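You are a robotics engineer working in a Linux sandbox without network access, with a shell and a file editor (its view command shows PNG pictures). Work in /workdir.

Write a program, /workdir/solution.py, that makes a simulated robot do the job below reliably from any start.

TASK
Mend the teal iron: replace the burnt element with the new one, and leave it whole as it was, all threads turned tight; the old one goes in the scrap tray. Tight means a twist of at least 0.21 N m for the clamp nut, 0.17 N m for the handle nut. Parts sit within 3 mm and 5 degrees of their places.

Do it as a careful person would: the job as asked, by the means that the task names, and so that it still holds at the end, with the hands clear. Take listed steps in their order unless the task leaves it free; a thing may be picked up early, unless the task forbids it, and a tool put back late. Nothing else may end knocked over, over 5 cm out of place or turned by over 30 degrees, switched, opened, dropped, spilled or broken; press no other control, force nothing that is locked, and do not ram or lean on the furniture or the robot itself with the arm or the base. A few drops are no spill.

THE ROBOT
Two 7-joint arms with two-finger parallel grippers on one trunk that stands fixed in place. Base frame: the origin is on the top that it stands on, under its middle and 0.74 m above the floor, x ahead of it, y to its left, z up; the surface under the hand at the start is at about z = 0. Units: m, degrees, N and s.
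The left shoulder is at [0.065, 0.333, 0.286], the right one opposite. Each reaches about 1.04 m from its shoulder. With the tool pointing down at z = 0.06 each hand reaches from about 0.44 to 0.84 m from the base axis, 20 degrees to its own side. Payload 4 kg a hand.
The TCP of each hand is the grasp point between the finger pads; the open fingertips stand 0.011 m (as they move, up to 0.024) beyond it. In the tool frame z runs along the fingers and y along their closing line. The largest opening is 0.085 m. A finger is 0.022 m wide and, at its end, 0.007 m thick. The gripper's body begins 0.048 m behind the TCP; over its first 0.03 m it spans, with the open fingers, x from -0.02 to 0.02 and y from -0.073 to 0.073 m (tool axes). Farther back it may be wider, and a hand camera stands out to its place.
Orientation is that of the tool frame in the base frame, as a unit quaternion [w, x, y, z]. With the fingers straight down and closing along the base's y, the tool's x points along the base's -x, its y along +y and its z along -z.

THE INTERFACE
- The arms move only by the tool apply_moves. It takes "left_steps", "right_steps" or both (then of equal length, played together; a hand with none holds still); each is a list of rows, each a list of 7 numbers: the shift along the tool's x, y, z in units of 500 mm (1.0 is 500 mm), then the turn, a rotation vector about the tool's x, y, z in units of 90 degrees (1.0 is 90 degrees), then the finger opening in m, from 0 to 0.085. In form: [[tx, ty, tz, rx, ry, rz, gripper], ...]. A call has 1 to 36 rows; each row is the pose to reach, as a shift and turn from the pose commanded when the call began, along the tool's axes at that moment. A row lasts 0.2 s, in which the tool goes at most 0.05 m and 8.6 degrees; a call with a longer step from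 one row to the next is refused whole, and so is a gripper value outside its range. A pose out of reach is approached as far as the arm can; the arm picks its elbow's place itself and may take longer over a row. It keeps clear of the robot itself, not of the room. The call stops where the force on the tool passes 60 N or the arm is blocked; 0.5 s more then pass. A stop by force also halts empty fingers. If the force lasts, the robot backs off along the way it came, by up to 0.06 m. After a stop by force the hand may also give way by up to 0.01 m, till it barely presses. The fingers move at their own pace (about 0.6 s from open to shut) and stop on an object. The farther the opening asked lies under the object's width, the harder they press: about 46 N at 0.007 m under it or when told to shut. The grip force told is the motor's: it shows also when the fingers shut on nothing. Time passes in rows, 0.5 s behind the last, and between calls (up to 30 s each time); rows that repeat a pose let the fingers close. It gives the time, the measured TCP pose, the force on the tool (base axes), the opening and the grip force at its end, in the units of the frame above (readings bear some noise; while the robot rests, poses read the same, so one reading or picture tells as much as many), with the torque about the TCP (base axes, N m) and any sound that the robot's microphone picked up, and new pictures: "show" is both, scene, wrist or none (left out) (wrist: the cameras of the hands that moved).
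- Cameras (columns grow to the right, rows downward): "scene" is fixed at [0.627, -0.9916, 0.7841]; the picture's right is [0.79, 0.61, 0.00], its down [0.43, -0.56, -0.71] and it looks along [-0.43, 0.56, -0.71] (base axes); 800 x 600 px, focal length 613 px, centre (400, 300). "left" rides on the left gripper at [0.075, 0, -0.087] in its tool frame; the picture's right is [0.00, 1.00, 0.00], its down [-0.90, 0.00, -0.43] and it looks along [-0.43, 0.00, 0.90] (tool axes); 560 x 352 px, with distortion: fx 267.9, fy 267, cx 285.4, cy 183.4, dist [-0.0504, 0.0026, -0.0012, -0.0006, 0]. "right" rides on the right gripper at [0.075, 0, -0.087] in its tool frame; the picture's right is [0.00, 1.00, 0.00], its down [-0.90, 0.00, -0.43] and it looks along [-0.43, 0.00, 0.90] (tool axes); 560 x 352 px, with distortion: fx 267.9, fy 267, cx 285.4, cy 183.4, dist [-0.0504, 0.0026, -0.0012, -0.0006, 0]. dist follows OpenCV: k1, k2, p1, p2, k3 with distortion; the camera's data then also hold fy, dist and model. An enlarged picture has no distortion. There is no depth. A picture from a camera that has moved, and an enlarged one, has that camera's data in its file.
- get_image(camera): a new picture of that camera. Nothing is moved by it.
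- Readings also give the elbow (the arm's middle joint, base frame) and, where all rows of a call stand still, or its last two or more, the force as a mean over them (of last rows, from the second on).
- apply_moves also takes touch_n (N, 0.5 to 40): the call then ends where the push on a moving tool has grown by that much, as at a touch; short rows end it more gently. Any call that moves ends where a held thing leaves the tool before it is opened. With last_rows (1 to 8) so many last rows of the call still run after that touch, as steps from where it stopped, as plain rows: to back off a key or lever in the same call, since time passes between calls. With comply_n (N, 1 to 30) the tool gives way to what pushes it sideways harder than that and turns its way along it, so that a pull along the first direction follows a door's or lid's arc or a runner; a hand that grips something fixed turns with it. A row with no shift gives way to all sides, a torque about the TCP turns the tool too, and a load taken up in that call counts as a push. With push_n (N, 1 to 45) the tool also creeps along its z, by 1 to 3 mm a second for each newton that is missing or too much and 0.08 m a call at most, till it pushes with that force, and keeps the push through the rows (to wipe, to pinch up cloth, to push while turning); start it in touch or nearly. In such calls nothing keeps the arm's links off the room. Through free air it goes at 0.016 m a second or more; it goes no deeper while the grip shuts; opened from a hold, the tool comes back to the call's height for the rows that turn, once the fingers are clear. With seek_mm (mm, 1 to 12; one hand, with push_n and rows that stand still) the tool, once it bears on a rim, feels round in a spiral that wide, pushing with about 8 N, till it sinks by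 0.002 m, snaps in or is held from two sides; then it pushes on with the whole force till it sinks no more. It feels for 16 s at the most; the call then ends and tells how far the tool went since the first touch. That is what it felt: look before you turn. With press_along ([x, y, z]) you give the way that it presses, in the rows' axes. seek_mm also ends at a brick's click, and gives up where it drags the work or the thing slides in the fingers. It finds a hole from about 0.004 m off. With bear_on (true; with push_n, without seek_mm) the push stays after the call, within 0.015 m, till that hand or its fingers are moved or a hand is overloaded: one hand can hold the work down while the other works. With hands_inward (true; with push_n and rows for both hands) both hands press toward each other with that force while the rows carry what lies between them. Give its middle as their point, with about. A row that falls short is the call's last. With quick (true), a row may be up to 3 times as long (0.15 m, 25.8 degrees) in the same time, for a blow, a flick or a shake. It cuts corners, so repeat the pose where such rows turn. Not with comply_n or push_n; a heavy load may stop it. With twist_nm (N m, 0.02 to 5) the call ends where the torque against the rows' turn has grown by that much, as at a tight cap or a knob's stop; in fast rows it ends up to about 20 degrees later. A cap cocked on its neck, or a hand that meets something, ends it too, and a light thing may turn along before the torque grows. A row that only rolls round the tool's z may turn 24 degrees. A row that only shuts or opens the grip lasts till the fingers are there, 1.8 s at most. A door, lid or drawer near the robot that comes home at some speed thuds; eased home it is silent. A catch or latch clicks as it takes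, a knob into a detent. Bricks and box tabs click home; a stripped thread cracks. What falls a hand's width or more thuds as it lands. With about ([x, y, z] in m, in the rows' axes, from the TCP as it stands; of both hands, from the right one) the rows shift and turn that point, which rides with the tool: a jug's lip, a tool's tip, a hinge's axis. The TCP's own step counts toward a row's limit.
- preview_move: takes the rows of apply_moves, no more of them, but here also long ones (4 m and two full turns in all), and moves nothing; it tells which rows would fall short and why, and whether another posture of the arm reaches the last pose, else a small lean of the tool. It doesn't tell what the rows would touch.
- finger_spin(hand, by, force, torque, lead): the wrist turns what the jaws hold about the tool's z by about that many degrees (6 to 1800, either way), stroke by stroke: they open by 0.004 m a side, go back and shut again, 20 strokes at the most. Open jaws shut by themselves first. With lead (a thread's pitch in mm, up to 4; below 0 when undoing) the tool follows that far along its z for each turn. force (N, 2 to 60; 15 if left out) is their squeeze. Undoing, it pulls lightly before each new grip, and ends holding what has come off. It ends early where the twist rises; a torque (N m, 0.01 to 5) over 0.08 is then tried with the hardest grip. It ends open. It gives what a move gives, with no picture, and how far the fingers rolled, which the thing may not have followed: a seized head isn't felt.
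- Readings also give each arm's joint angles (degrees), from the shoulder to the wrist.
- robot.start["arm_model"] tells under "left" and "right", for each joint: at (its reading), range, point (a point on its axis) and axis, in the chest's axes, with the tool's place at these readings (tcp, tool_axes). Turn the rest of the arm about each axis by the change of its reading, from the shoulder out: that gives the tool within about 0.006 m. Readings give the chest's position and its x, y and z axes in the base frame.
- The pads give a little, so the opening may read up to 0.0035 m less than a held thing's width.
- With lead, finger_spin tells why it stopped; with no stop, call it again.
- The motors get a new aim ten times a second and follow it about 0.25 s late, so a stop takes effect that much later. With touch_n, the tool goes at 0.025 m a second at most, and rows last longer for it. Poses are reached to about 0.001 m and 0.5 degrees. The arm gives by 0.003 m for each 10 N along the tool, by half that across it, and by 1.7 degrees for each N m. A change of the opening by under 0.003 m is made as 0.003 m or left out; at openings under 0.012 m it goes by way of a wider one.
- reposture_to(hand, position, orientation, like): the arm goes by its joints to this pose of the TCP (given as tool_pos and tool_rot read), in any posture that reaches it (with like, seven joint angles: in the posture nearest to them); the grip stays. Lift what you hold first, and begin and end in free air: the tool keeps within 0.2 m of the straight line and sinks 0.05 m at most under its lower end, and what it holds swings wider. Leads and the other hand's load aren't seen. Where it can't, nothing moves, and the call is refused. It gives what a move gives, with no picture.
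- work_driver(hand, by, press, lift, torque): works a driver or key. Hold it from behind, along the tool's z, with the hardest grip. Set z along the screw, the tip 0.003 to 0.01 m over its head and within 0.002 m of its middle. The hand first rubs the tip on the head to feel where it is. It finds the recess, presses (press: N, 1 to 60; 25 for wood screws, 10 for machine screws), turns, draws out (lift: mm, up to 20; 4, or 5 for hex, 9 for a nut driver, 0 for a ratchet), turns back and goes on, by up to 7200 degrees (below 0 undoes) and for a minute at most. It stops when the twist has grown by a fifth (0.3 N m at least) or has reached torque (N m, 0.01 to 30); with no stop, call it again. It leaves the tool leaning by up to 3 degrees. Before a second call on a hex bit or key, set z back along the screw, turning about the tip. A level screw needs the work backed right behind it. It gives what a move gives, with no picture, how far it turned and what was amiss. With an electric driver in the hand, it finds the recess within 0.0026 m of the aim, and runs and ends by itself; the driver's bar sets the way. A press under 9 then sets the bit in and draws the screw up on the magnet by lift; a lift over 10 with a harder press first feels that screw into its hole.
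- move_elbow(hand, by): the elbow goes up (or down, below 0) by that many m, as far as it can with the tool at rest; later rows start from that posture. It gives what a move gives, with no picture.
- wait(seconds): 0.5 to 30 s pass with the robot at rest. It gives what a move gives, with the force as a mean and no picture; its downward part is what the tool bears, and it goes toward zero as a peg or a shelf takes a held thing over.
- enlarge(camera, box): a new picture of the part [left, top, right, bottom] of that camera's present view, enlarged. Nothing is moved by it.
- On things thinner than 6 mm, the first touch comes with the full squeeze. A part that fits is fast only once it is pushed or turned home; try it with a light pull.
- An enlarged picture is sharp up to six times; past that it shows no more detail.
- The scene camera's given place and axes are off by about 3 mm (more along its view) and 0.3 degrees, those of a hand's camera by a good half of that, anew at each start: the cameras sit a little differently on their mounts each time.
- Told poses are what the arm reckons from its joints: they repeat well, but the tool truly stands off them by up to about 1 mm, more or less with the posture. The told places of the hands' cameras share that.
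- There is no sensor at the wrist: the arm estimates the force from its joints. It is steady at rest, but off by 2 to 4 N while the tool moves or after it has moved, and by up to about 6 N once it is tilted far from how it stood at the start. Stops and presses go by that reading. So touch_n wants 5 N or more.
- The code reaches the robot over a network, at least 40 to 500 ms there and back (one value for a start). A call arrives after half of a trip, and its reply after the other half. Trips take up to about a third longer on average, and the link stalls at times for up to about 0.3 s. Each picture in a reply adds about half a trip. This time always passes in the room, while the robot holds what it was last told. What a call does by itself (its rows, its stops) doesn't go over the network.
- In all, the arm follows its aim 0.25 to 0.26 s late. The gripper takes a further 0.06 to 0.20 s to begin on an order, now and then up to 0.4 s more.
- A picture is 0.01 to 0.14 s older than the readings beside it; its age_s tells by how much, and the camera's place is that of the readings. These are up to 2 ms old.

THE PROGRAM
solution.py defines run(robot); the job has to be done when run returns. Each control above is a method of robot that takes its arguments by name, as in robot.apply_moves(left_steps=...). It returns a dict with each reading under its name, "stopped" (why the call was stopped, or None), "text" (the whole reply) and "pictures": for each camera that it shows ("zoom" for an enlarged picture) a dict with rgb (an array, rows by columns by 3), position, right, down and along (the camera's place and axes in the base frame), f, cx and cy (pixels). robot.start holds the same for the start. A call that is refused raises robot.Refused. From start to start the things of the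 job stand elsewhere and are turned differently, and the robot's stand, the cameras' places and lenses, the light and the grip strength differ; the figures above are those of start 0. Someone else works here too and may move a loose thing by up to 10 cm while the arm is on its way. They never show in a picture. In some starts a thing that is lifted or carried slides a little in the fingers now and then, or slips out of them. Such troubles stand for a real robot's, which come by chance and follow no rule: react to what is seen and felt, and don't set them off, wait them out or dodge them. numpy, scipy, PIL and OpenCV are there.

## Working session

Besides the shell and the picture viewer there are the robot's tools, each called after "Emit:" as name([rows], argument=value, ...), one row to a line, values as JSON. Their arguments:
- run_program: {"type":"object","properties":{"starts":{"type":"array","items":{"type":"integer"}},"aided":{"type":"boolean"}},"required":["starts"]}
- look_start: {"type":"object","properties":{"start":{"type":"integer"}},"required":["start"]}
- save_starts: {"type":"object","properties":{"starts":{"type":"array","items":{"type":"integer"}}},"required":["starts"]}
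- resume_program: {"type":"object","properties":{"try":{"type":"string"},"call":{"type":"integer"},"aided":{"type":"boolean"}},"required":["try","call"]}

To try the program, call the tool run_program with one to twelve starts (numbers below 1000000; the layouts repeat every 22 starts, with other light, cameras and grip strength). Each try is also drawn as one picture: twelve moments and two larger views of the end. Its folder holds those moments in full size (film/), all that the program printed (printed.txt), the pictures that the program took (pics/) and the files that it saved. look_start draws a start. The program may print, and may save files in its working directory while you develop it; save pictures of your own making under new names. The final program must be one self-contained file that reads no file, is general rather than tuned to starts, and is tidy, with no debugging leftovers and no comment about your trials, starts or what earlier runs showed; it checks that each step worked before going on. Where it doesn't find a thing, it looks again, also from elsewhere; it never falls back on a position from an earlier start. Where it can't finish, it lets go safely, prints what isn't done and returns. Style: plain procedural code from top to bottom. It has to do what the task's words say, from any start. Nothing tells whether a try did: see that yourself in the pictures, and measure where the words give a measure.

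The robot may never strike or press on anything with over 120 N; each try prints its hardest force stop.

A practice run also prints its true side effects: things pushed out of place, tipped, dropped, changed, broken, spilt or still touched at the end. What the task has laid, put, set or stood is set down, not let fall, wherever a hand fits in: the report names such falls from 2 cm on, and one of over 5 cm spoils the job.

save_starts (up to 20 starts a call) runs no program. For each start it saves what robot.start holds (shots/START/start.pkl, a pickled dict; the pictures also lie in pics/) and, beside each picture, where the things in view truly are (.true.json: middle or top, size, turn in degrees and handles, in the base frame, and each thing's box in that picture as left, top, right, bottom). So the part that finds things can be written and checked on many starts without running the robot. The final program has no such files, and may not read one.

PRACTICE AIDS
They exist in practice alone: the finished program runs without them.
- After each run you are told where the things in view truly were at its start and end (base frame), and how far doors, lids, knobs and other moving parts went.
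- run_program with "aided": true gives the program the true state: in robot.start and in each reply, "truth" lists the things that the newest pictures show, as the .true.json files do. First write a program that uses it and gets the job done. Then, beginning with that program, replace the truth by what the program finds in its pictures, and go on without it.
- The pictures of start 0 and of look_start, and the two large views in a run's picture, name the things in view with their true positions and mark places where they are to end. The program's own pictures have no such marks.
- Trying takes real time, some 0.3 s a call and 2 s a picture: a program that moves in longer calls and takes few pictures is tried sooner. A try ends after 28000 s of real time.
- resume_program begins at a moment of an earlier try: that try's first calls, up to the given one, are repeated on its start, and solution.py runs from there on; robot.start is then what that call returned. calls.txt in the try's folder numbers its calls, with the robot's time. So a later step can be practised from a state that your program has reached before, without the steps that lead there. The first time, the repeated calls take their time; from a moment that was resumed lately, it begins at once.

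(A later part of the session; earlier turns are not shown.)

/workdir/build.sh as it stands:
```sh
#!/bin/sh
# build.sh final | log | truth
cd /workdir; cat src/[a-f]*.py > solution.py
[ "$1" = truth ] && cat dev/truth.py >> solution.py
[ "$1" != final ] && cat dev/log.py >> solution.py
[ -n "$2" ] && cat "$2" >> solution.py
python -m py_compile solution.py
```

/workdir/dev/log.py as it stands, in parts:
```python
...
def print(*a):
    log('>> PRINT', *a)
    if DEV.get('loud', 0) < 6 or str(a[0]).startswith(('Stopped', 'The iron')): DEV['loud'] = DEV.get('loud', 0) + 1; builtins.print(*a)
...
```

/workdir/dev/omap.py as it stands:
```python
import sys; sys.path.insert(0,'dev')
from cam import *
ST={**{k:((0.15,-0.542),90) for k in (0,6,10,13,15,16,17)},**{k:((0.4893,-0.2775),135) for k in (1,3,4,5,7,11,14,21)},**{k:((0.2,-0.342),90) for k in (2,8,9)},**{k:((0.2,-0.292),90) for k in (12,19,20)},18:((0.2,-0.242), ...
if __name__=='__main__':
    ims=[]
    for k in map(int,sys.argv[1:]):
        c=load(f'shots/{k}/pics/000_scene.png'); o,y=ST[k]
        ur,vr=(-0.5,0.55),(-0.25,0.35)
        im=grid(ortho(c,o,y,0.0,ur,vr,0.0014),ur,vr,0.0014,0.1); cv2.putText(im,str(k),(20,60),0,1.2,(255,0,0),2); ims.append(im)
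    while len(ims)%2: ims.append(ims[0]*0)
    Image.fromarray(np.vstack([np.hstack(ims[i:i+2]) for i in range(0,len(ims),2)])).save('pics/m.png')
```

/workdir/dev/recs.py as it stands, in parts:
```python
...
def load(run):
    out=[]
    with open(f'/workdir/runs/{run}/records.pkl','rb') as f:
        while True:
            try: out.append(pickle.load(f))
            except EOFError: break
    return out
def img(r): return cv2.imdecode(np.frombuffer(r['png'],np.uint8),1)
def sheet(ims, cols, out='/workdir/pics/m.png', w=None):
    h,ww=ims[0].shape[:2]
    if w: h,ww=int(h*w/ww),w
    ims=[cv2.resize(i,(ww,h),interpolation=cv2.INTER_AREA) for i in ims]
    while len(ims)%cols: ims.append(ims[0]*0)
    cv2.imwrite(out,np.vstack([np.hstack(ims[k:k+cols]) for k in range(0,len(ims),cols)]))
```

```bash
cd /workdir && cat dev/log.py dev/st.py dev/see.py dev/mkresume.py dev/tumble.py; ls runs | tail -12; ls runs/042_start58
```

```text
# ---- development logging
import pickle, time, traceback, builtins
np.set_printoptions(precision=4, suppress=True, linewidth=220)
DEV = dict(n=0, pic=0, truth={}, ctx=[])
def log(*a):
    with open('log.txt', 'a') as f: builtins.print(*a, file=f)
def print(*a):
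    log('>> PRINT', *a)
    if DEV.get('loud', 0) < 6 or str(a[0]).startswith(('Stopped', 'The iron')): DEV['loud'] = DEV.get('loud', 0) + 1; builtins.print(*a)
_command = command
def command(control, **k):
    try: r = _command(control, **k)
    except NOW['robot'].Refused as e: log('REFUSED', control, e); raise
    DEV['n'] += 1
    if control not in ('enlarge', 'get_image'):
        h = k.get('hand') or ('left' if 'left_steps' in k else 'right')
        ks = {a: (np.round(b).tolist() if a == 'like' else b) for a, b in k.items() if 'steps' not in a and a not in ('hand', 'position', 'orientation', 'press_along')}
        extra = [l for l in r['text'].split('\n') if not l.startswith(('left_', 'right_', 'time', 'chest', 'stop', 'truth', 'left joints', 'right joints'))]
        s = numbers(tool(h))
        log(f"{DEV['n']} [{NOW['time']:.0f}] {h[0]} {control[:5]}{len(k.get(h + '_steps', []))} {ks or ''} p{NOW[h + '_tool_pos']} a{s[3:].round(1).tolist()} F{NOW[h + '_wrist_force']} T{NOW[h + '_ft_torque'][2]} w{NOW[h + '_gripper_width']} q{[round(x) for x in NOW[h + '_joint angles']]} {(r['stopped'] or '').replace('the force on the tool changed by as much as was asked', 'TOUCH').split('; the commanded')[0][11:130]} {str(extra or '')[:300]}")
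    return r
_snapshot = snapshot
def snapshot(*a, **k):
    view = _snapshot(*a, **k); DEV['pic'] += 1
    kind, name = DEV['ctx'][-1] if DEV['ctx'] else ('none', '')
    rec = dict(kind=kind, name=name, view={k: v for k, v in view.items() if k in ('camera', 'pose', 'f', 'centre', 'size')}, png=cv2.imencode('.png', view['rgb'][..., ::-1])[1].tobytes(), n=DEV['n'], time=NOW['time'],
               place=dict(PLACE), fitted=set(FITTED), truth=NOW.get('truth'), tools={h: tool(h) for h in HANDS}, widths={h: NOW[h + '_gripper_width'] for h in HANDS},
               joints={h: joints(h) for h in HANDS}, holds={h: (ARM[h]['part'], ARM[h]['hold']) for h in HANDS}, shifts={h: ARM[h]['shift'].copy() for h in HANDS})
    with open('records.pkl', 'ab') as f: pickle.dump(rec, f)
    return view
TN = {'rear nut': ('handle nut', 0, .007), 'front nut': ('handle nut', 0, .007), 'handle': ('iron handle', 0, .029), 'knob': ('heat knob', 0, .007), 'hood': ('iron hood', .004, .023),
      'clamp nut': ('clamp nut', 0, .0065), 'plate': ('pressure plate', .0105, .0055), 'burnt element': ('burnt element', .0025, .0115), 'new element': ('new element', .0025, .0115),
      'sole': ('soleplate', .011, .07), 'tray': ('scrap tray', 0, .004), 'leaflet': ('leaflet', 0, .133)}
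def versus(name, T):
    n, du, dz = TN[name]; c = [t for t in NOW.get('truth') or [] if t['name'] == n]; p = moved(T, np.array([[du, 0, dz]]))[0]
    if not c: return ''
    t = min(c, key=lambda t: np.linalg.norm(t.get('centre', t.get('top')) - p))
    return 'err %s yaw %.1f tilt %s' % (((p - t.get('centre', t.get('top'))) * 1000).round(1), 0 if name in ROUND else wrapped(2 * (numbers(T)[3] - t['yaw'] - 90 * (name == 'tray'))) / 2, t.get('tilt'))
def six(T): return numbers(T, (0,) * 6).round(4)
def seeing(fn, result=None):
    f = globals()[fn]
    def g(*a, **k):
        name = a[0] if a and a[0] in TN else ARM[a[0]]['part'] if fn == 'check_hold' else 'burnt element' if fn == 'element_clings' else 'leaflet' if fn == 'find_leaflet' else 'sole'
        before = PLACE.get(name); DEV['ctx'].append((fn, name)); DEV['scores'] = []; t = time.process_time()
        try: r = f(*a, **k)
        finally: DEV['ctx'].pop()
        T = r if isinstance(r, np.ndarray) else PLACE[name]
        log(f"@@ {fn} {name} #{DEV['pic']} {time.process_time() - t:.0f}s", '' if T is r else r, 'scores', DEV['scores'][-12:], six(T), '' if before is None else 'moved %.1f' % (1000 * apart(before, T)), versus(name, T),
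            *(['sole', versus('sole', PLACE['sole'])] if fn == 'sighted' and name not in ROUND and at_home(name) else []), *([ARM[a[0]]['shift'] * 1000] if fn == 'calibrate' else []))
        return r
    globals()[fn] = g
for _n in ('sighted', 'check_hold', 'element_clings', 'locate', 'find_iron', 'find_leaflet', 'calibrate'): seeing(_n)
_best_fit = best_fit
def best_fit(*a):
    r = _best_fit(*a); DEV['scores'].append(round(float(r[0]), 2)); return r
def traced(name):
    f = globals()[name]
    def g(*a, **k):
        t = time.process_time(); log(f"## [{NOW['time']:.0f}] {name}", *[x for x in a if isinstance(x, (str, int, float))])
        if name in ('attempt', 'unscrew', 'screw_on', 'tighten', 'free_hands'):
            with open('states.pkl', 'ab') as o: pickle.dump(dict(n=DEV['n'], name=name, args=[x for x in a if isinstance(x, str)], PLACE=PLACE, FITTED=FITTED, SPOT=SPOT, WANTED=WANTED, ARM=ARM, NOW={k: v for k, v in NOW.items() if k not in ('robot', 'pictures')}), o)
        r = f(*a, **k)
        if name.startswith(('plan', 'twist', 'keep', 'element', 'persist', 'tighten')): log('   ->', f'{time.process_time() - t:.1f}s', {a: (np.round(b, 3).tolist() if a != 'keys' else np.round(np.array(b)[[1, 5] if len(b) > 6 else [0]], 3).tolist()) for a, b in r.items() if a in ('keys', 'lean', 'cost')} if isinstance(r, dict) else r)
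        return r
    globals()[name] = g
for _n in ('bring', 'attempt', 'plan_route', 'unscrew', 'screw_on', 'undo', 'tighten', 'press_knob', 'come_to_nut', 'part_plate', 'pull_knob', 'slide_on', 'lay_down', 'free_hands', 'keep_spots', 'lift', 'approach'): traced(_n)
_run = run
def run(robot):
    pickle.dump({k: v for k, v in robot.start.items()}, open('start.pkl', 'wb'))
    try: _run(robot)
    except Exception: log(traceback.format_exc()); builtins.print(traceback.format_exc()[-600:])
import re,sys,time,json,pickle
sys.path.insert(0,'/workdir/dev')
for f in ('a_kin','b_model','c_plan','d_move','e_see','f_job'): exec(compile(open(f'/workdir/src/{f}.py').read(),f,'exec'))
np.set_printoptions(precision=3,suppress=True,linewidth=200)
def states(run):
    out=[]
    with open(f'/workdir/runs/{run}/states.pkl','rb') as f:
        while True:
            try: out.append(pickle.load(f))
            except EOFError: return out
def restore(s):
    for k in ('PLACE','FITTED','SPOT','ARM','NOW'): globals()[k].clear(); globals()[k].update(s[k])
    WANTED[:]=s['WANTED']; NOW.setdefault('care',1); NOW.setdefault('troubles',0)
def loc(T): 
    n=numbers(np.linalg.inv(PLACE['jig'])@T); return f'({n[0]:.2f},{n[1]:.2f},{n[3]:.0f})'
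def draw(out='/workdir/pics/m.png',extra=(),label=''):
    im=np.full((380,560,3),255,np.uint8); J=np.linalg.inv(PLACE['jig'])
    def dots(P,c):
        for u,v,z in moved(J,P):
            if z<0.3: cv2.circle(im,(int(280+u*620),int(250-v*620)),1,c,-1)
    for n,T in PLACE.items(): dots(moved(T,SKIN[n]),(0,0,0) if n in('kits','backdrop','leaflet') else (0,0,255) if n=='tray' else (0,160,0) if 'element' in n else (150,150,150))
    for n,T in SPOT.items(): dots(moved(T,SKIN[n]),(255,0,0))
    dots(TRUNK,(200,0,200))
    for P in extra: dots(P,(0,140,255))
    for h in HANDS: dots(at_height(disc(0.046,*column(h)[0,:2]),0),(200,0,200))
    cv2.line(im,(0,int(250+0.18*620)),(560,int(250+0.18*620)),(0,0,0)); cv2.putText(im,str(label),(10,30),0,1,(0,0,255),2)
    if out: cv2.imwrite(out,im)
    return im
import sys,time,glob,pickle,json
sys.path.insert(0,'/workdir/dev')
from recs import *
for f in ('a_kin','b_model','c_plan','d_move','e_see'): exec(compile(open(f'/workdir/src/{f}.py').read(),f,'exec'))
src=open('/workdir/dev/truth.py').read(); exec(src[:src.index('def ask_truth')])
np.set_printoptions(precision=2,suppress=True,linewidth=200)
RUNS=sorted(p.split('/')[-2] for p in glob.glob('/workdir/runs/03[2-9]*/records.pkl'))
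def hand_prisms(w):
    return [(slab(a[0],b[0],(b[1]-a[1])/2,v=(a[1]+b[1])/2)[::10],a[2],b[2]) for a,b in hand_boxes(w)[:7]]
def view_of(r,fix=None):
    PLACE.clear(); PLACE.update(r['place']); FITTED.clear(); FITTED.update(r['fitted']); NOW['truth']=r['truth']
    v=dict(r['view'],rgb=img(r)[...,::-1].copy())
    c=v['camera']
    if fix is not None and c in fix: v['pose']=r['tools'][c]@fix[c]@np.linalg.inv(r['tools'][c])@v['pose']
    v['screens']=[(n,T,LOOKS[n][0],0.0008) for n,T in PLACE.items() if n in SEAT or n=='sole']+[(h,r['tools'][h],hand_prisms(r['widths'][h]),0.0005) for h in HANDS]
    return v
def overlay(v,name,T,k=1,col=(0,0,255),im=None):
    if im is None: im=cv2.resize(v['rgb'][...,::-1],None,fx=k,fy=k,interpolation=cv2.INTER_CUBIC)
    f=edges_in(v,name,T)
    if len(f):
        for p in pixels(v,moved(T,f[:,:3])): cv2.circle(im,tuple(np.round(((p+.5)*k-.5)*8).astype(int).tolist()),6,col,-1,cv2.LINE_AA,3)
    return im
exec(open('/workdir/src/f_job.py').read())
MOUNTS=pickle.load(open('/tmp/mounts.pkl','rb'))
def fix_of(run): return {h:MOUNTS[run,h][0] for h in HANDS if (run,h) in MOUNTS}
def start_view(k,cam='scene'):
    d=json.load(open(f'/workdir/shots/{k}/pics/000_{cam}.json')); rgb=cv2.imread(f'/workdir/shots/{k}/pics/000_{cam}.png')[...,::-1].copy()
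    if 'dist' in d: rgb=cv2.undistort(rgb,np.array([[d['f'],0,d['cx']],[0,d['f'],d['cy']],[0,0,1]]),np.array(d['dist']))
    NOW['truth']=[t for c in ('scene','left','right') for t in json.load(open(f'/workdir/shots/{k}/pics/000_{c}.true.json'))['things']]
    PLACE.clear(); FITTED.clear()
    return dict(camera=cam,pose=camera_pose(d),f=d['f'],centre=np.array([d['cx'],d['cy']]),size=np.array(rgb.shape[1::-1]),rgb=rgb,screens=[])
# mkresume.py run name arg [index] script : build a solution that restores a logged state and runs script's experiment()
import sys,pickle,base64,zlib,os
exec(open('/workdir/dev/st.py').read())
run,name,arg,index,script=sys.argv[1:6]
S=[s for s in states(run) if s['name']==name and (arg=='-' or arg in s['args'])]
print([s['n'] for s in S]); s=S[int(index)]
start=pickle.load(open(f'/workdir/runs/{run}/start.pkl','rb'))
pics={c:dict({k:v for k,v in p.items() if k!='rgb'},shape=p['rgb'].shape) for c,p in start['pictures'].items()}
blob=base64.b64encode(zlib.compress(pickle.dumps((s,pics)))).decode()
open('/tmp/res.py','w').write(f'''
import base64, zlib
def run(robot):
    s, pics = pickle.loads(zlib.decompress(base64.b64decode("{blob}")))
    for k in ('PLACE','FITTED','SPOT','ARM','NOW'): globals()[k].update(s[k])
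    WANTED[:] = s['WANTED']; NOW.update(robot.start, robot=robot); DEV['n'] = s['n']
    robot.start['pictures'] = {{c: dict(p, rgb=np.zeros(p['shape'], np.uint8)) for c, p in pics.items()}}
    try: experiment()
    except Exception: log(traceback.format_exc()); builtins.print(traceback.format_exc()[-900:])
'''+open(script).read())
os.system('/workdir/build.sh log /tmp/res.py'); print('resume at call',s['n'])

# ---- experiment: let the handle fall over as it is parked, and go on without stopping
_lay_down = lay_down
def lay_down(name, hand, goal):
    if name == 'handle' and not DEV.get('tumbled'):
        DEV['tumbled'] = True
        for side in np.random.default_rng().permutation([1, -1]):
            keys = [raised(goal, 0.03), raised(goal, 0.025) + [0, 0, 0, 0, 0, 28 * side]]
            if first_clear(hand, [[ARM[hand]['told'], *keys]], 0.06, obstacles(hand, [name]), joints(hand)):
                break
        else: keys = [raised(goal, 0.03), raised(goal, 0.03) + [0, 0, 0, 0, 0, 20 * side]]
        glide(hand, keys); follow_hand(hand); ARM[hand]['hold'] = None; set_fingers(hand, 0.075); command('wait', seconds=1)
        raise Dropped('TEST: let fall')
    return _lay_down(name, hand, goal)
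041_start54
041_start57
041_start63
041_start64
042_start55
042_start58
042_start59
042_start60
042_start61
042_start62
042_start65
042_start66
calls.txt
film
film.png
log.txt
pics
printed.txt
records.pkl
solution.py
start.pkl
states.pkl
```

```bash
cd /workdir && tail -40 runs/042_start58/log.txt | cut -c1-220; cat dev/offline.py
```

```text
>> PRINT Trying again, as the rear nut has slipped out of the fingers.
## [1950] free_hands
619 [1951] r apply1  p[0.3957, -0.0964, 0.0624] a[-14.7, -0.0, 179.9] F[0.0, -1.9, 1.3] T-0.26 w0.012 q[35, 34, 0, 112, 0, 34, -49]  
620 [1953] r apply6  p[0.396, -0.0967, 0.1702] a[-14.7, -0.1, 179.9] F[-0.5, -2.1, 1.9] T-0.12 w0.012 q[35, 23, 0, 106, 0, 52, -49]  
621 [1954] r repos0 {'like': [36.0, 14.0, -0.0, 95.0, 7.0, 63.0, -38.0]} p[0.4411, -0.0966, 0.2876] a[-0.0, -10.4, 180.1] F[-1.2, -0.1, -0.3] T-0.18 w0.012 q[35, 14, -1, 95, 7, 63, -38]  
622 [1956] r apply1  p[0.441, -0.0966, 0.2869] a[-0.0, -10.4, 180.1] F[-1.1, 0.0, -0.2] T-0.19 w0.0851 q[35, 14, -1, 95, 7, 63, -38]  
626 [1965] r repos0 {'like': [33.0, 15.0, -0.0, 93.0, -11.0, 71.0, 90.0]} p[0.3731, -0.0564, 0.2867] a[119.8, -10.3, 180.3] F[-0.2, -2.8, 1.5] T-0.01 w0.0851 q[33, 16, 0, 93, -11, 71, 90]  
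627 [1966] r apply1  p[0.3731, -0.0565, 0.2868] a[119.7, -10.3, 180.3] F[-0.2, -2.8, 1.5] T-0.02 w0.0851 q[33, 16, 0, 93, -11, 71, 90]  
631 [1976] r repos0 {'like': [-20.0, 0.0, 0.0, 55.0, 0.0, 100.0, 0.0]} p[0.4246, -0.462, 0.6062] a[-19.8, -25.2, 179.9] F[0.8, -1.6, 1.6] T0.02 w0.0851 q[-6, -1, 14, 56, 0, 100, 0]  
632 [1980] l repos0 {'like': [50.0, 33.0, 0.0, 66.0, -10.0, 78.0, 71.0]} p[0.3727, -0.1364, 0.2869] a[-119.9, -10.3, 180.1] F[1.0, -1.4, 0.0] T-0.05 w0.0851 q[50, 33, 0, 66, -10, 78, 71]  
633 [1981] l apply1  p[0.373, -0.136, 0.2873] a[-119.9, -10.4, 180.1] F[1.1, -1.3, -0.2] T-0.06 w0.0851 q[50, 33, 0, 66, -10, 78, 71]  
637 [1986] r repos0 {'like': [-20.0, 0.0, 0.0, 55.0, 0.0, 100.0, 0.0]} p[0.4249, -0.4619, 0.6059] a[-19.7, -25.1, 179.9] F[0.6, -1.6, 1.5] T0.02 w0.0851 q[-6, -1, 14, 56, 0, 100, 0]  
638 [1988] l repos0 {'like': [56.0, 40.0, 0.0, 54.0, -9.0, 82.0, 65.0]} p[0.3533, -0.2042, 0.2874] a[-119.9, -10.3, 180.1] F[-0.2, -1.7, 0.0] T0.05 w0.0851 q[56, 40, -1, 54, -9, 82, 64]  
639 [1989] l apply1  p[0.3536, -0.2039, 0.2876] a[-119.9, -10.4, 180.1] F[0.1, -1.5, 0.1] T0.05 w0.0851 q[56, 40, -1, 54, -9, 82, 64]  
643 [1997] l repos0 {'like': [-10.0, 0.0, 0.0, 55.0, 0.0, 100.0, 0.0]} p[0.442, 0.3952, 0.6064] a[10.1, -24.8, 180.0] F[-0.3, -4.0, -1.1] T0.2 w0.0851 q[-6, 0, 4, 55, 0, 100, 0]  
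644 [2002] r repos0 {'like': [13.0, 29.0, -0.0, 72.0, -11.0, 77.0, 80.0]} p[0.5598, -0.1612, 0.287] a[90.0, -10.3, 179.9] F[-0.3, -4.4, 3.4] T0.1 w0.0851 q[12, 29, -1, 72, -10, 76, 79]  
645 [2003] r apply1  p[0.5603, -0.1599, 0.2869] a[89.9, -10.3, 179.8] F[0.0, -4.2, 3.4] T0.09 w0.0851 q[12, 29, -1, 72, -10, 76, 79]  
@@ locate rear nut #95 14s None scores [0.0, 0.51, 0.31, 0.0, 0.48, 0.53, 0.27, 0.29, 0.35, 0.26, 0.29, 0.07] [  0.391   -0.1167   0.     135.2953   0.       0.    ] moved 41.5 err [-3.  -2.7 -6. ] yaw 0.0 tilt 90
## [2003] plan_route rear nut iron
   -> 0.5s {'keys': [[0.391, -0.117, 0.027, 105.295, 0.0, 180.0], [0.528, -0.317, 0.153, 105.295, 0.0, 180.0]], 'cost': 0.564}
## [2003] attempt rear nut
650 [2010] r repos0 {'like': [5.0, 26.0, 5.0, 90.0, -2.0, 64.0, 106.0]} p[0.528, -0.3169, 0.2132] a[105.0, -0.1, 179.7] F[0.6, -0.9, 1.9] T-0.04 w0.0851 q[4, 26, 4, 91, -2, 63, 106]  
651 [2011] r apply1  p[0.5282, -0.3166, 0.2127] a[105.7, -0.1, 180.1] F[1.6, -1.8, 2.1] T-0.04 w0.0384 q[4, 26, 4, 90, -2, 64, 106]  
@@ sighted sole #96 0s True scores [0.52] [  0.4892  -0.2762   0.     134.2713   0.       0.    ] moved 0.8 err [ 1.5  0.6 -0. ] yaw 0.3 tilt 0
## [2011] approach rear nut
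653 [2014] r repos0 {'like': [33.0, 21.0, 0.0, 108.0, 0.0, 51.0, 73.0]} p[0.3907, -0.1162, 0.1705] a[105.5, 0.2, 180.0] F[0.8, -3.6, 2.2] T-0.12 w0.0384 q[33, 21, 0, 108, 0, 51, 73]  
654 [2016] r apply1  p[0.391, -0.1165, 0.1703] a[105.5, -0.0, 180.2] F[0.8, -3.6, 2.2] T-0.12 w0.0384 q[33, 21, 0, 108, 0, 51, 73]  
@@ sighted rear nut #97 0s False scores [0.18] [  0.391   -0.1167   0.     135.2953   0.       0.    ] moved 0.0 err [-3.  -2.7 -6. ] yaw 0.0 tilt 90
656 [2018] r repos0 {'like': [31.0, 13.0, -0.0, 96.0, -11.0, 71.0, 93.0]} p[0.3681, -0.0769, 0.2878] a[120.0, -10.6, 179.9] F[0.3, -2.5, 0.9] T-0.17 w0.0389 q[30, 13, -1, 96, -11, 71, 92]  
657 [2019] r apply1  p[0.3681, -0.0772, 0.2866] a[119.9, -10.6, 180.0] F[0.1, -2.8, 1.8] T-0.2 w0.0851 q[30, 13, -1, 96, -11, 71, 92]  
661 [2035] r repos0 {'like': [33.0, 15.0, 0.0, 94.0, 5.0, 81.0, -154.0]} p[0.3678, -0.1561, 0.2871] a[-120.1, -10.4, 179.8] F[-0.2, -1.4, 1.8] T-0.1 w0.0851 q[34, 14, 1, 94, 4, 80, -154]  
662 [2036] r apply1  p[0.3679, -0.156, 0.2872] a[-120.1, -10.4, 179.8] F[-0.1, -1.5, 1.8] T-0.11 w0.0851 q[34, 14, 1, 94, 4, 80, -154]  
666 [2048] r repos0 {'like': [-20.0, 0.0, 0.0, 55.0, 0.0, 100.0, 0.0]} p[0.425, -0.4621, 0.6064] a[-20.1, -25.1, 180.0] F[1.7, -2.4, 0.3] T0.02 w0.0851 q[-6, 0, 14, 56, 0, 100, 0]  
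667 [2053] l repos0 {'like': [52.0, 35.0, 0.0, 63.0, -10.0, 79.0, 69.0]} p[0.3682, -0.1564, 0.2865] a[-119.8, -10.5, 179.8] F[1.5, -0.7, -0.3] T-0.07 w0.0851 q[51, 35, -2, 62, -9, 79, 68]  
668 [2054] l apply1  p[0.3686, -0.1561, 0.2869] a[-119.9, -10.5, 179.9] F[1.6, -0.7, -0.1] T-0.07 w0.0851 q[51, 35, -2, 62, -9, 79, 68]  
@@ locate rear nut #106 8s None scores [0.4, 0.06, 0.0, 0.67, 0.41, 0.0, 0.5, 0.4, 0.43, 0.0, 0.5, 0.36] [  0.4384  -0.2355   0.046  135.2953   0.       0.    ] moved 135.9 err [ -9.6   0.5 -74. ] yaw 0.0 tilt 0
## [2054] plan_route rear nut iron
   -> 1.8s None
>> PRINT Stopped, as the rear nut has no way to the iron. Not done: fit the rear nut.
## [2054] free_hands
exec(open('/workdir/dev/st.py').read())
from omap import ST
def setup(k,rng=None):
    s=pickle.load(open(f'/workdir/shots/{k}/start.pkl','rb')); NOW.clear(); NOW.update(s); NOW['jitter']=0; NOW.update(backward=False,care=1,troubles=0); PLACE.clear(); SPOT.clear(); WANTED.clear(); FITTED.clear()
    T={}
    for kk in [k]+[j for j in range(100,120) if j%22==k]:
      for c in ('scene','left','right'):
        for t in json.load(open(f'/workdir/shots/{kk}/pics/000_{c}.true.json'))['things']:
            if t['name']=='leaflet' and np.linalg.norm(np.array(t['centre'][:2])-ST[k][0])>0.45: continue
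            T[t['name']]=t
    nz=lambda s=0.001:pose(*rng.normal(0,s,2),0,rng.normal(0,300*s)) if rng else np.eye(4)
    PLACE['jig']=PLACE['sole']=PLACE['kits']=PLACE['backdrop']=pose(*ST[k][0],0,ST[k][1])@nz()
    for n in list(SEAT)[:-1]: PLACE[n]=PLACE['sole']@SEAT[n]; FITTED.add(n)
    t=T['new element']; PLACE['new element']=pose(*t['centre'][:2],0,t['yaw'])@pose(-0.002)@nz()
    t=T.get('scrap tray',dict(top=(PLACE['jig']@pose(-0.22,0.0))[:3,3],yaw=ST[k][1])); PLACE['tray']=pose(*t.get('top',t.get('centre'))[:2],0,t['yaw']+90)@nz()
    t=T.get('leaflet'); PLACE['leaflet']=(PLACE['jig']@pose(-0.03,0.33) if t is None else pose(*t['centre'][:2],0,t['yaw']))@nz(0.004)
    for h in HANDS:
        ARM[h]=read_arm(s,h); ARM[h].update(opening=WIDE,hold=None,told=numbers(forward(h,joints(h)[None])[0][0]))
    for h in HANDS: ARM[h]['rest']=rest_posture(h)
    for h in HANDS: put(h,ARM[h]['rest'])
def put(h,q): NOW[h+'_joint angles']=np.degrees(q); ARM[h]['told']=numbers(forward(h,q[None])[0][0])
def swing(h,q,*a): put(h,q)
def glide(h,keys,*a,opening=None,**k):
    q=joints(h)[None]
    for T in matrices(divided(np.array([[ARM[h]['told'],*keys]]))[0]): q=inverse(h,T[None],q,3)[0]
    NOW[h+'_joint angles']=np.degrees(q[0]); ARM[h]['told']=np.array(keys[-1])
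    if opening is not None: ARM[h]['opening']=opening
def free_pose(name,T):
    P=moved(T,SKIN[name]); Q=np.concatenate([moved(U,SKIN[n]) for n,U in PLACE.items() if n!=name]+[TRUNK,moved(PLACE['tray'],at_height(filling(SOLIDS['tray'][0][0],0.01),0))]+[at_height(filling(disc(0.05,*column(h)[0,:2]),0.01),0) for h in HANDS])
    return cKDTree(Q[Q[:,2]<0.07,:2]).query(P[:,:2])[0].min()>0.008 and moved(np.linalg.inv(PLACE['jig']),P)[:,1].min()>BENCH_EDGE
TROUBLE=dict(move=0,tumble=0)
def attempt(name,r):
    h=r['hand']
    if over_iron(name,r['goal']): begin(dict(r,posture=r['last'],keys=r['keys'][6:]),GRIP[name][3])
    if 'helper' in r:
        p=r['helper']; begin(p,p['opening']); glide(p['hand'],p['keys'][1:]); begin(r,GRIP[name][3],False); glide(h,r['keys'][1:3]); glide(p['hand'],p['keys'][::-1]); rest(p['hand']); out.append(f'<hold {p["hand"][0]}>')
    else: begin(r,GRIP[name][3])
    if name not in FITTED and RNG.random()<TROUBLE['move'] and upright(PLACE[name]) and not any('MOVED' in o for o in out):
        for _ in range(200):
            a,d=RNG.uniform(0,6.3),RNG.uniform(0.05,0.1); T=pose(d*np.cos(a),d*np.sin(a),-PLACE[name][2,3])@PLACE[name]@pose(yaw=RNG.uniform(-20,20))
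            if free_pose(name,T): PLACE[name]=T; out.append(f'MOVED {name}{loc(T)}'); return
    if name=='handle' and name not in FITTED and RNG.random()<TROUBLE['tumble'] and not any('TUMBLE' in o for o in out):
        for _ in range(200):
            roll=RNG.choice([90,-90]*4+[180]); T=PLACE[name]@pose(*RNG.normal(0,0.02,2),0,RNG.normal(0,15))@lying(name,roll)
            if free_pose(name,T): PLACE[name]=T; out.append(f'TUMBLE {roll}{loc(T)}'); return
    glide(h,r['keys'][1+2*('helper' in r):]); PLACE[name]=r['goal']; (FITTED.add if over_iron(name,r['goal']) else FITTED.discard)(name); name in FITTED and SPOT.pop(name,0)
    k=np.array(r['keys']); out.append(f"{name[:7]}:{h[0]} l{-k[1,4]:.0f} t{k[5,3]-k[1,3]:.0f}"+('' if name in FITTED else loc(r['goal'])))
def strokes(name,way):
    r=persistently(plan_strokes,name,way); h=r['hand']; keys=np.r_[r['keys'],round_nut(name,r['spins'],r['lean'])]; begin(r,GRIP[name][3]); glide(h,np.r_[keys,keys[::-1]]); out.append(f"[{name[:5]} {h[0]} l{-keys[1,4]:.0f} s{abs(keys[-1,3]-keys[1,3]):.0f}]")
def undo(name,turns): strokes(name,1); PLACE[name]=seat(name)
def tighten(name): strokes(name,-1); return True
def job():
    t0=time.time(); make_room(); out.append(f'spots {time.time()-t0:.0f}s'); parts=list(SEAT)[:7]
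    for name in parts: unscrew(name) if name in PITCH else bring(name,'bench')
    bring('burnt element','tray')
    for name in ['new element']+parts[::-1]: screw_on(name) if name in PITCH else bring(name,'iron')
    for h in HANDS: rest(h)
if __name__=='__main__':
  seed=int(sys.argv[1]); TROUBLE.update(move=float(sys.argv[2]),tumble=float(sys.argv[3]))
  for k in map(int,sys.argv[4:]):
    RNG=np.random.default_rng(seed*100+k); setup(k,RNG); out=[]; t0=time.time()
    try: job()
    except Trouble as e:
        draw(f'/tmp/plan{k:02d}_{seed}.png',label=k); pickle.dump(dict(PLACE=PLACE,FITTED=FITTED,SPOT=SPOT,NOW=NOW,ARM=ARM,WANTED=WANTED),open(f'/tmp/st{k}_{seed}.pkl','wb')); out.append('FAILED '+str(e))
    open(f'/tmp/off{k}.txt','w').write(' '.join(out)); print(k,f'{time.time()-t0:.0f}s',' '.join(o for o in out if o.startswith(('MOVED','TUMBLE','FAIL','new','spots','handle')) ),flush=True)
```

```bash
cd /workdir && cat dev/recs.py; cat > /tmp/v1.py <<'E'
exec(open('/workdir/dev/see.py').read())
R=load('042_start58'); print(len(R))
for i,r in enumerate(R):
    if i>=78: print(i,r['kind'],r['name'],r['n'],round(r['view']['f']),[ (t['name'],t.get('centre'),t.get('yaw'),t.get('tilt'),t.get('size')) for t in r['truth'] or [] if t['name']=='handle nut' and t.get('centre',[0,0,1])[2]<0.05])
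sheet([img(R[i]) for i in (80,81,84,87,90,96)],3) if 0 else None
ims=[img(R[i]) for i in (80,81,83,84,86,87,89,90,96)]
cv2.imwrite('/workdir/pics/m.png',np.concatenate([np.concatenate([cv2.resize(x,(560,352)) for x in ims[j:j+3]],1) for j in (0,3,6)]))
E
python /tmp/v1.py
```

```text
import pickle, numpy as np, cv2
def load(run):
    out=[]
    with open(f'/workdir/runs/{run}/records.pkl','rb') as f:
        while True:
            try: out.append(pickle.load(f))
            except EOFError: break
    return out
def img(r): return cv2.imdecode(np.frombuffer(r['png'],np.uint8),1)
def sheet(ims, cols, out='/workdir/pics/m.png', w=None):
    h,ww=ims[0].shape[:2]
    if w: h,ww=int(h*w/ww),w
    ims=[cv2.resize(i,(ww,h),interpolation=cv2.INTER_AREA) for i in ims]
    while len(ims)%cols: ims.append(ims[0]*0)
    cv2.imwrite(out,np.vstack([np.hstack(ims[k:k+cols]) for k in range(0,len(ims),cols)]))
106
78 sighted rear nut 614 1387 [('handle nut', [0.395, -0.098, 0.007], 130.0, 0, [0.025, 0.025, 0.014])]
79 locate rear nut 623 243 [('handle nut', [0.394, -0.114, 0.013], 178.0, 90, [0.025, 0.025, 0.014])]
80 locate rear nut 624 1577 [('handle nut', [0.394, -0.114, 0.013], 178.0, 90, [0.025, 0.025, 0.014])]
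81 locate rear nut 625 1577 [('handle nut', [0.394, -0.114, 0.013], 178.0, 90, [0.025, 0.025, 0.014])]
82 locate rear nut 628 243 [('handle nut', [0.394, -0.114, 0.013], 178.0, 90, [0.025, 0.025, 0.014])]
83 locate rear nut 629 1577 [('handle nut', [0.394, -0.114, 0.013], 178.0, 90, [0.025, 0.025, 0.014])]
84 locate rear nut 630 1577 [('handle nut', [0.394, -0.114, 0.013], 178.0, 90, [0.025, 0.025, 0.014])]
85 locate rear nut 634 243 [('handle nut', [0.394, -0.114, 0.013], 178.0, 90, [0.025, 0.025, 0.014])]
86 locate rear nut 635 1519 [('handle nut', [0.394, -0.114, 0.013], 178.0, 90, [0.025, 0.025, 0.014])]
87 locate rear nut 636 1582 [('handle nut', [0.394, -0.114, 0.013], 178.0, 90, [0.025, 0.025, 0.014])]
88 locate rear nut 640 243 [('handle nut', [0.394, -0.114, 0.013], 178.0, 90, [0.025, 0.025, 0.014])]
89 locate rear nut 641 1575 [('handle nut', [0.394, -0.114, 0.013], 178.0, 90, [0.025, 0.025, 0.014])]
90 locate rear nut 642 1588 [('handle nut', [0.394, -0.114, 0.013], 178.0, 90, [0.025, 0.025, 0.014])]
91 locate rear nut 646 243 [('handle nut', [0.394, -0.114, 0.013], 178.0, 90, [0.025, 0.025, 0.014])]
92 locate rear nut 647 1468 [('handle nut', [0.394, -0.114, 0.013], 178.0, 90, [0.025, 0.025, 0.014])]
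93 locate rear nut 648 1530 [('handle nut', [0.394, -0.114, 0.013], 178.0, 90, [0.025, 0.025, 0.014])]
94 locate rear nut 649 1535 [('handle nut', [0.394, -0.114, 0.013], 178.0, 90, [0.025, 0.025, 0.014])]
95 sighted sole 652 436 [('handle nut', [0.394, -0.114, 0.013], 178.0, 90, [0.025, 0.025, 0.014])]
96 sighted rear nut 655 1381 [('handle nut', [0.394, -0.114, 0.013], 178.0, 90, [0.025, 0.025, 0.014])]
97 locate rear nut 658 243 [('handle nut', [0.394, -0.114, 0.013], 178.0, 90, [0.025, 0.025, 0.014])]
98 locate rear nut 659 1580 [('handle nut', [0.394, -0.114, 0.013], 178.0, 90, [0.025, 0.025, 0.014])]
99 locate rear nut 660 1607 [('handle nut', [0.394, -0.114, 0.013], 178.0, 90, [0.025, 0.025, 0.014])]
100 locate rear nut 663 243 [('handle nut', [0.394, -0.114, 0.013], 178.0, 90, [0.025, 0.025, 0.014])]
101 locate rear nut 664 1546 [('handle nut', [0.394, -0.114, 0.013], 178.0, 90, [0.025, 0.025, 0.014])]
102 locate rear nut 665 1553 [('handle nut', [0.394, -0.114, 0.013], 178.0, 90, [0.025, 0.025, 0.014])]
103 locate rear nut 669 243 [('handle nut', [0.394, -0.114, 0.013], 178.0, 90, [0.025, 0.025, 0.014])]
104 locate rear nut 670 1553 [('handle nut', [0.394, -0.114, 0.013], 178.0, 90, [0.025, 0.025, 0.014])]
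105 locate rear nut 671 1544 [('handle nut', [0.394, -0.114, 0.013], 178.0, 90, [0.025, 0.025, 0.014])]
```

View /workdir/pics/m.png

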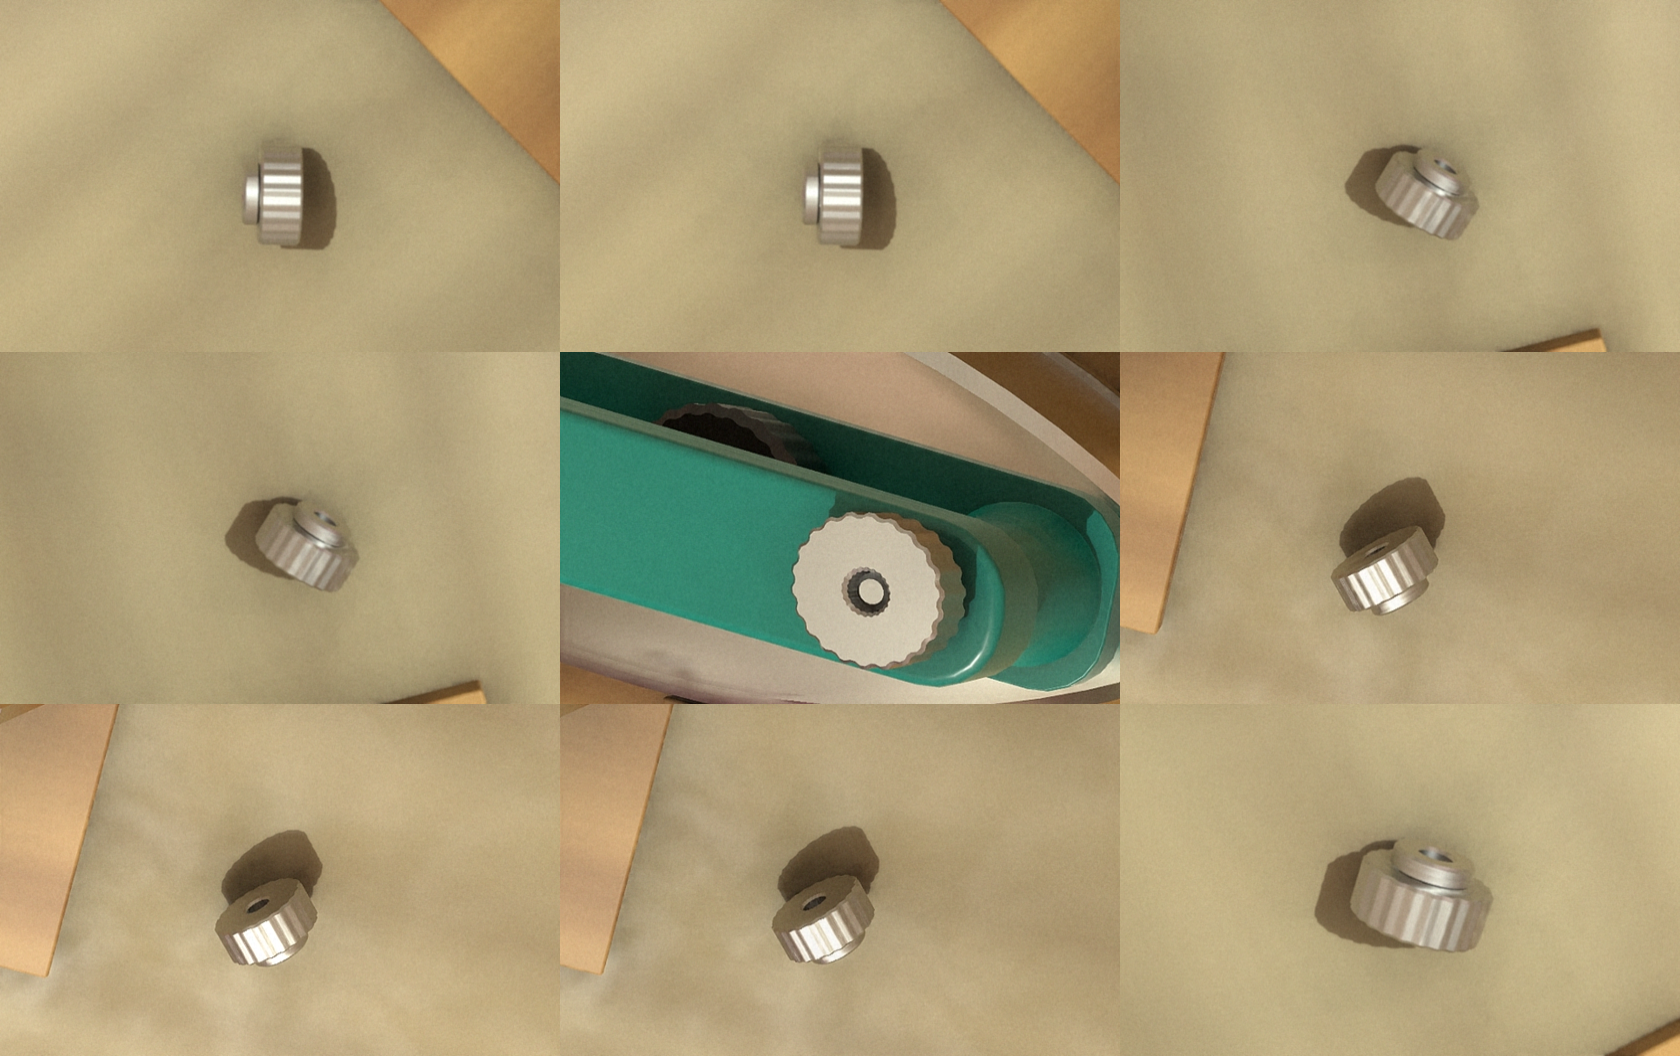

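```bash
cd /workdir && for f in runs/0[234]*/log.txt; do grep -A60 -E "PRINT.*(nut|knob) has slipped" $f | grep -E "PRINT|@@ locate" | head -3 | sed "s|^|$(basename $(dirname $f)) |" | cut -c1-260; done; echo; cat runs/0[34]*/log.txt | grep -E "PRINT.*slipped" | sed 's/.*as the//' | sort | uniq -c; ls -d runs/0[34]* | wc -l; cat runs/04*/log.txt | grep -E "@@ sighted (rear nut|front nut|clamp nut|knob)" | python -c "
import sys,re,collections,numpy as np
D=collections.defaultdict(list)
for l in sys.stdin:
    m=re.match(r'@@ sighted (.*?) #.*? (True|False) scores \[(.*?)\] \[(.*?)\]',l)
    z=float(m[4].split()[2]); D[m[1].replace('rear ','').replace('front ',''),z>0.01].append(float(m[3].split(',')[-1]))
for k,v in D.items(): print(k,len(v),np.percentile(v,[0,5,25,50,100]))
"
```

```text
032_start12 >> PRINT Stopped, as the knob has slipped out of the fingers. Not done: take the knob off; take the hood off; take the clamp nut off; take the plate off; scrap the burnt element; fit the new element; fit the plate; fit the clamp nut; fit the hood; 
037_start18 >> PRINT the front nut has slipped out of the fingers
037_start18 @@ locate front nut #32 2s None scores [0.0, 0.71, 0.31, 0.0, 0.56, 0.25] [ 0.1334 -0.0203  0.     89.9191  0.      0.    ] moved 166.4 err [-6.6  1.7  0. ] yaw 0.0 tilt 0
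037_start24 >> PRINT the rear nut has slipped out of the fingers
037_start24 @@ locate rear nut #44 5s None scores [0.0, 0.64, 0.0, 0.0, 0.28, 0.0, 0.66, 0.43, 0.18, 0.46, 0.35, 0.78] [ 0.2013 -0.3955  0.1262 89.5787  0.      0.    ] moved 32.7 err [0.3 0.5 0.2] yaw 0.0 tilt 0
042_start58 >> PRINT Trying again, as the rear nut has slipped out of the fingers.
042_start58 @@ locate rear nut #95 14s None scores [0.0, 0.51, 0.31, 0.0, 0.48, 0.53, 0.27, 0.29, 0.35, 0.26, 0.29, 0.07] [  0.391   -0.1167   0.     135.2953   0.       0.    ] moved 41.5 err [-3.  -2.7 -6. ] yaw 0.0 tilt 90
042_start58 @@ locate rear nut #106 8s None scores [0.4, 0.06, 0.0, 0.67, 0.41, 0.0, 0.5, 0.4, 0.43, 0.0, 0.5, 0.36] [  0.4384  -0.2355   0.046  135.2953   0.       0.    ] moved 135.9 err [ -9.6   0.5 -74. ] yaw 0.0 tilt 0

      2  handle has slipped out of the fingers.
      2  hood has slipped out of the fingers.
      1  knob has slipped out of the fingers. Not done: take the knob off; take the hood off; take the clamp nut off; take the plate off; scrap the burnt element; fit the new element; fit the plate; fit the clamp nut; fit the hood; fit the knob; fit the handle; fit the front nut; fit the rear nut.
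      3  new element has slipped out of the fingers.
      2  plate has slipped out of the fingers.
      1  rear nut has slipped out of the fingers.
      1 >> PRINT the front nut has slipped out of the fingers
      3 >> PRINT the handle has slipped out of the fingers
      3 >> PRINT the hood has slipped out of the fingers
      1 >> PRINT the rear nut has slipped out of the fingers
54
('clamp nut', True) 109 [0.57  0.608 0.67  0.68  0.78 ]
('nut', True) 194 [0.47 0.55 0.6  0.63 0.77]
('nut', False) 67 [0.18 0.56 0.63 0.67 0.74]
('knob', True) 16 [0.53   0.5525 0.595  0.645  0.71  ]
('knob', False) 33 [0.55  0.586 0.67  0.7   0.77 ]
('clamp nut', False) 35 [0.65  0.677 0.7   0.73  0.79 ]
```

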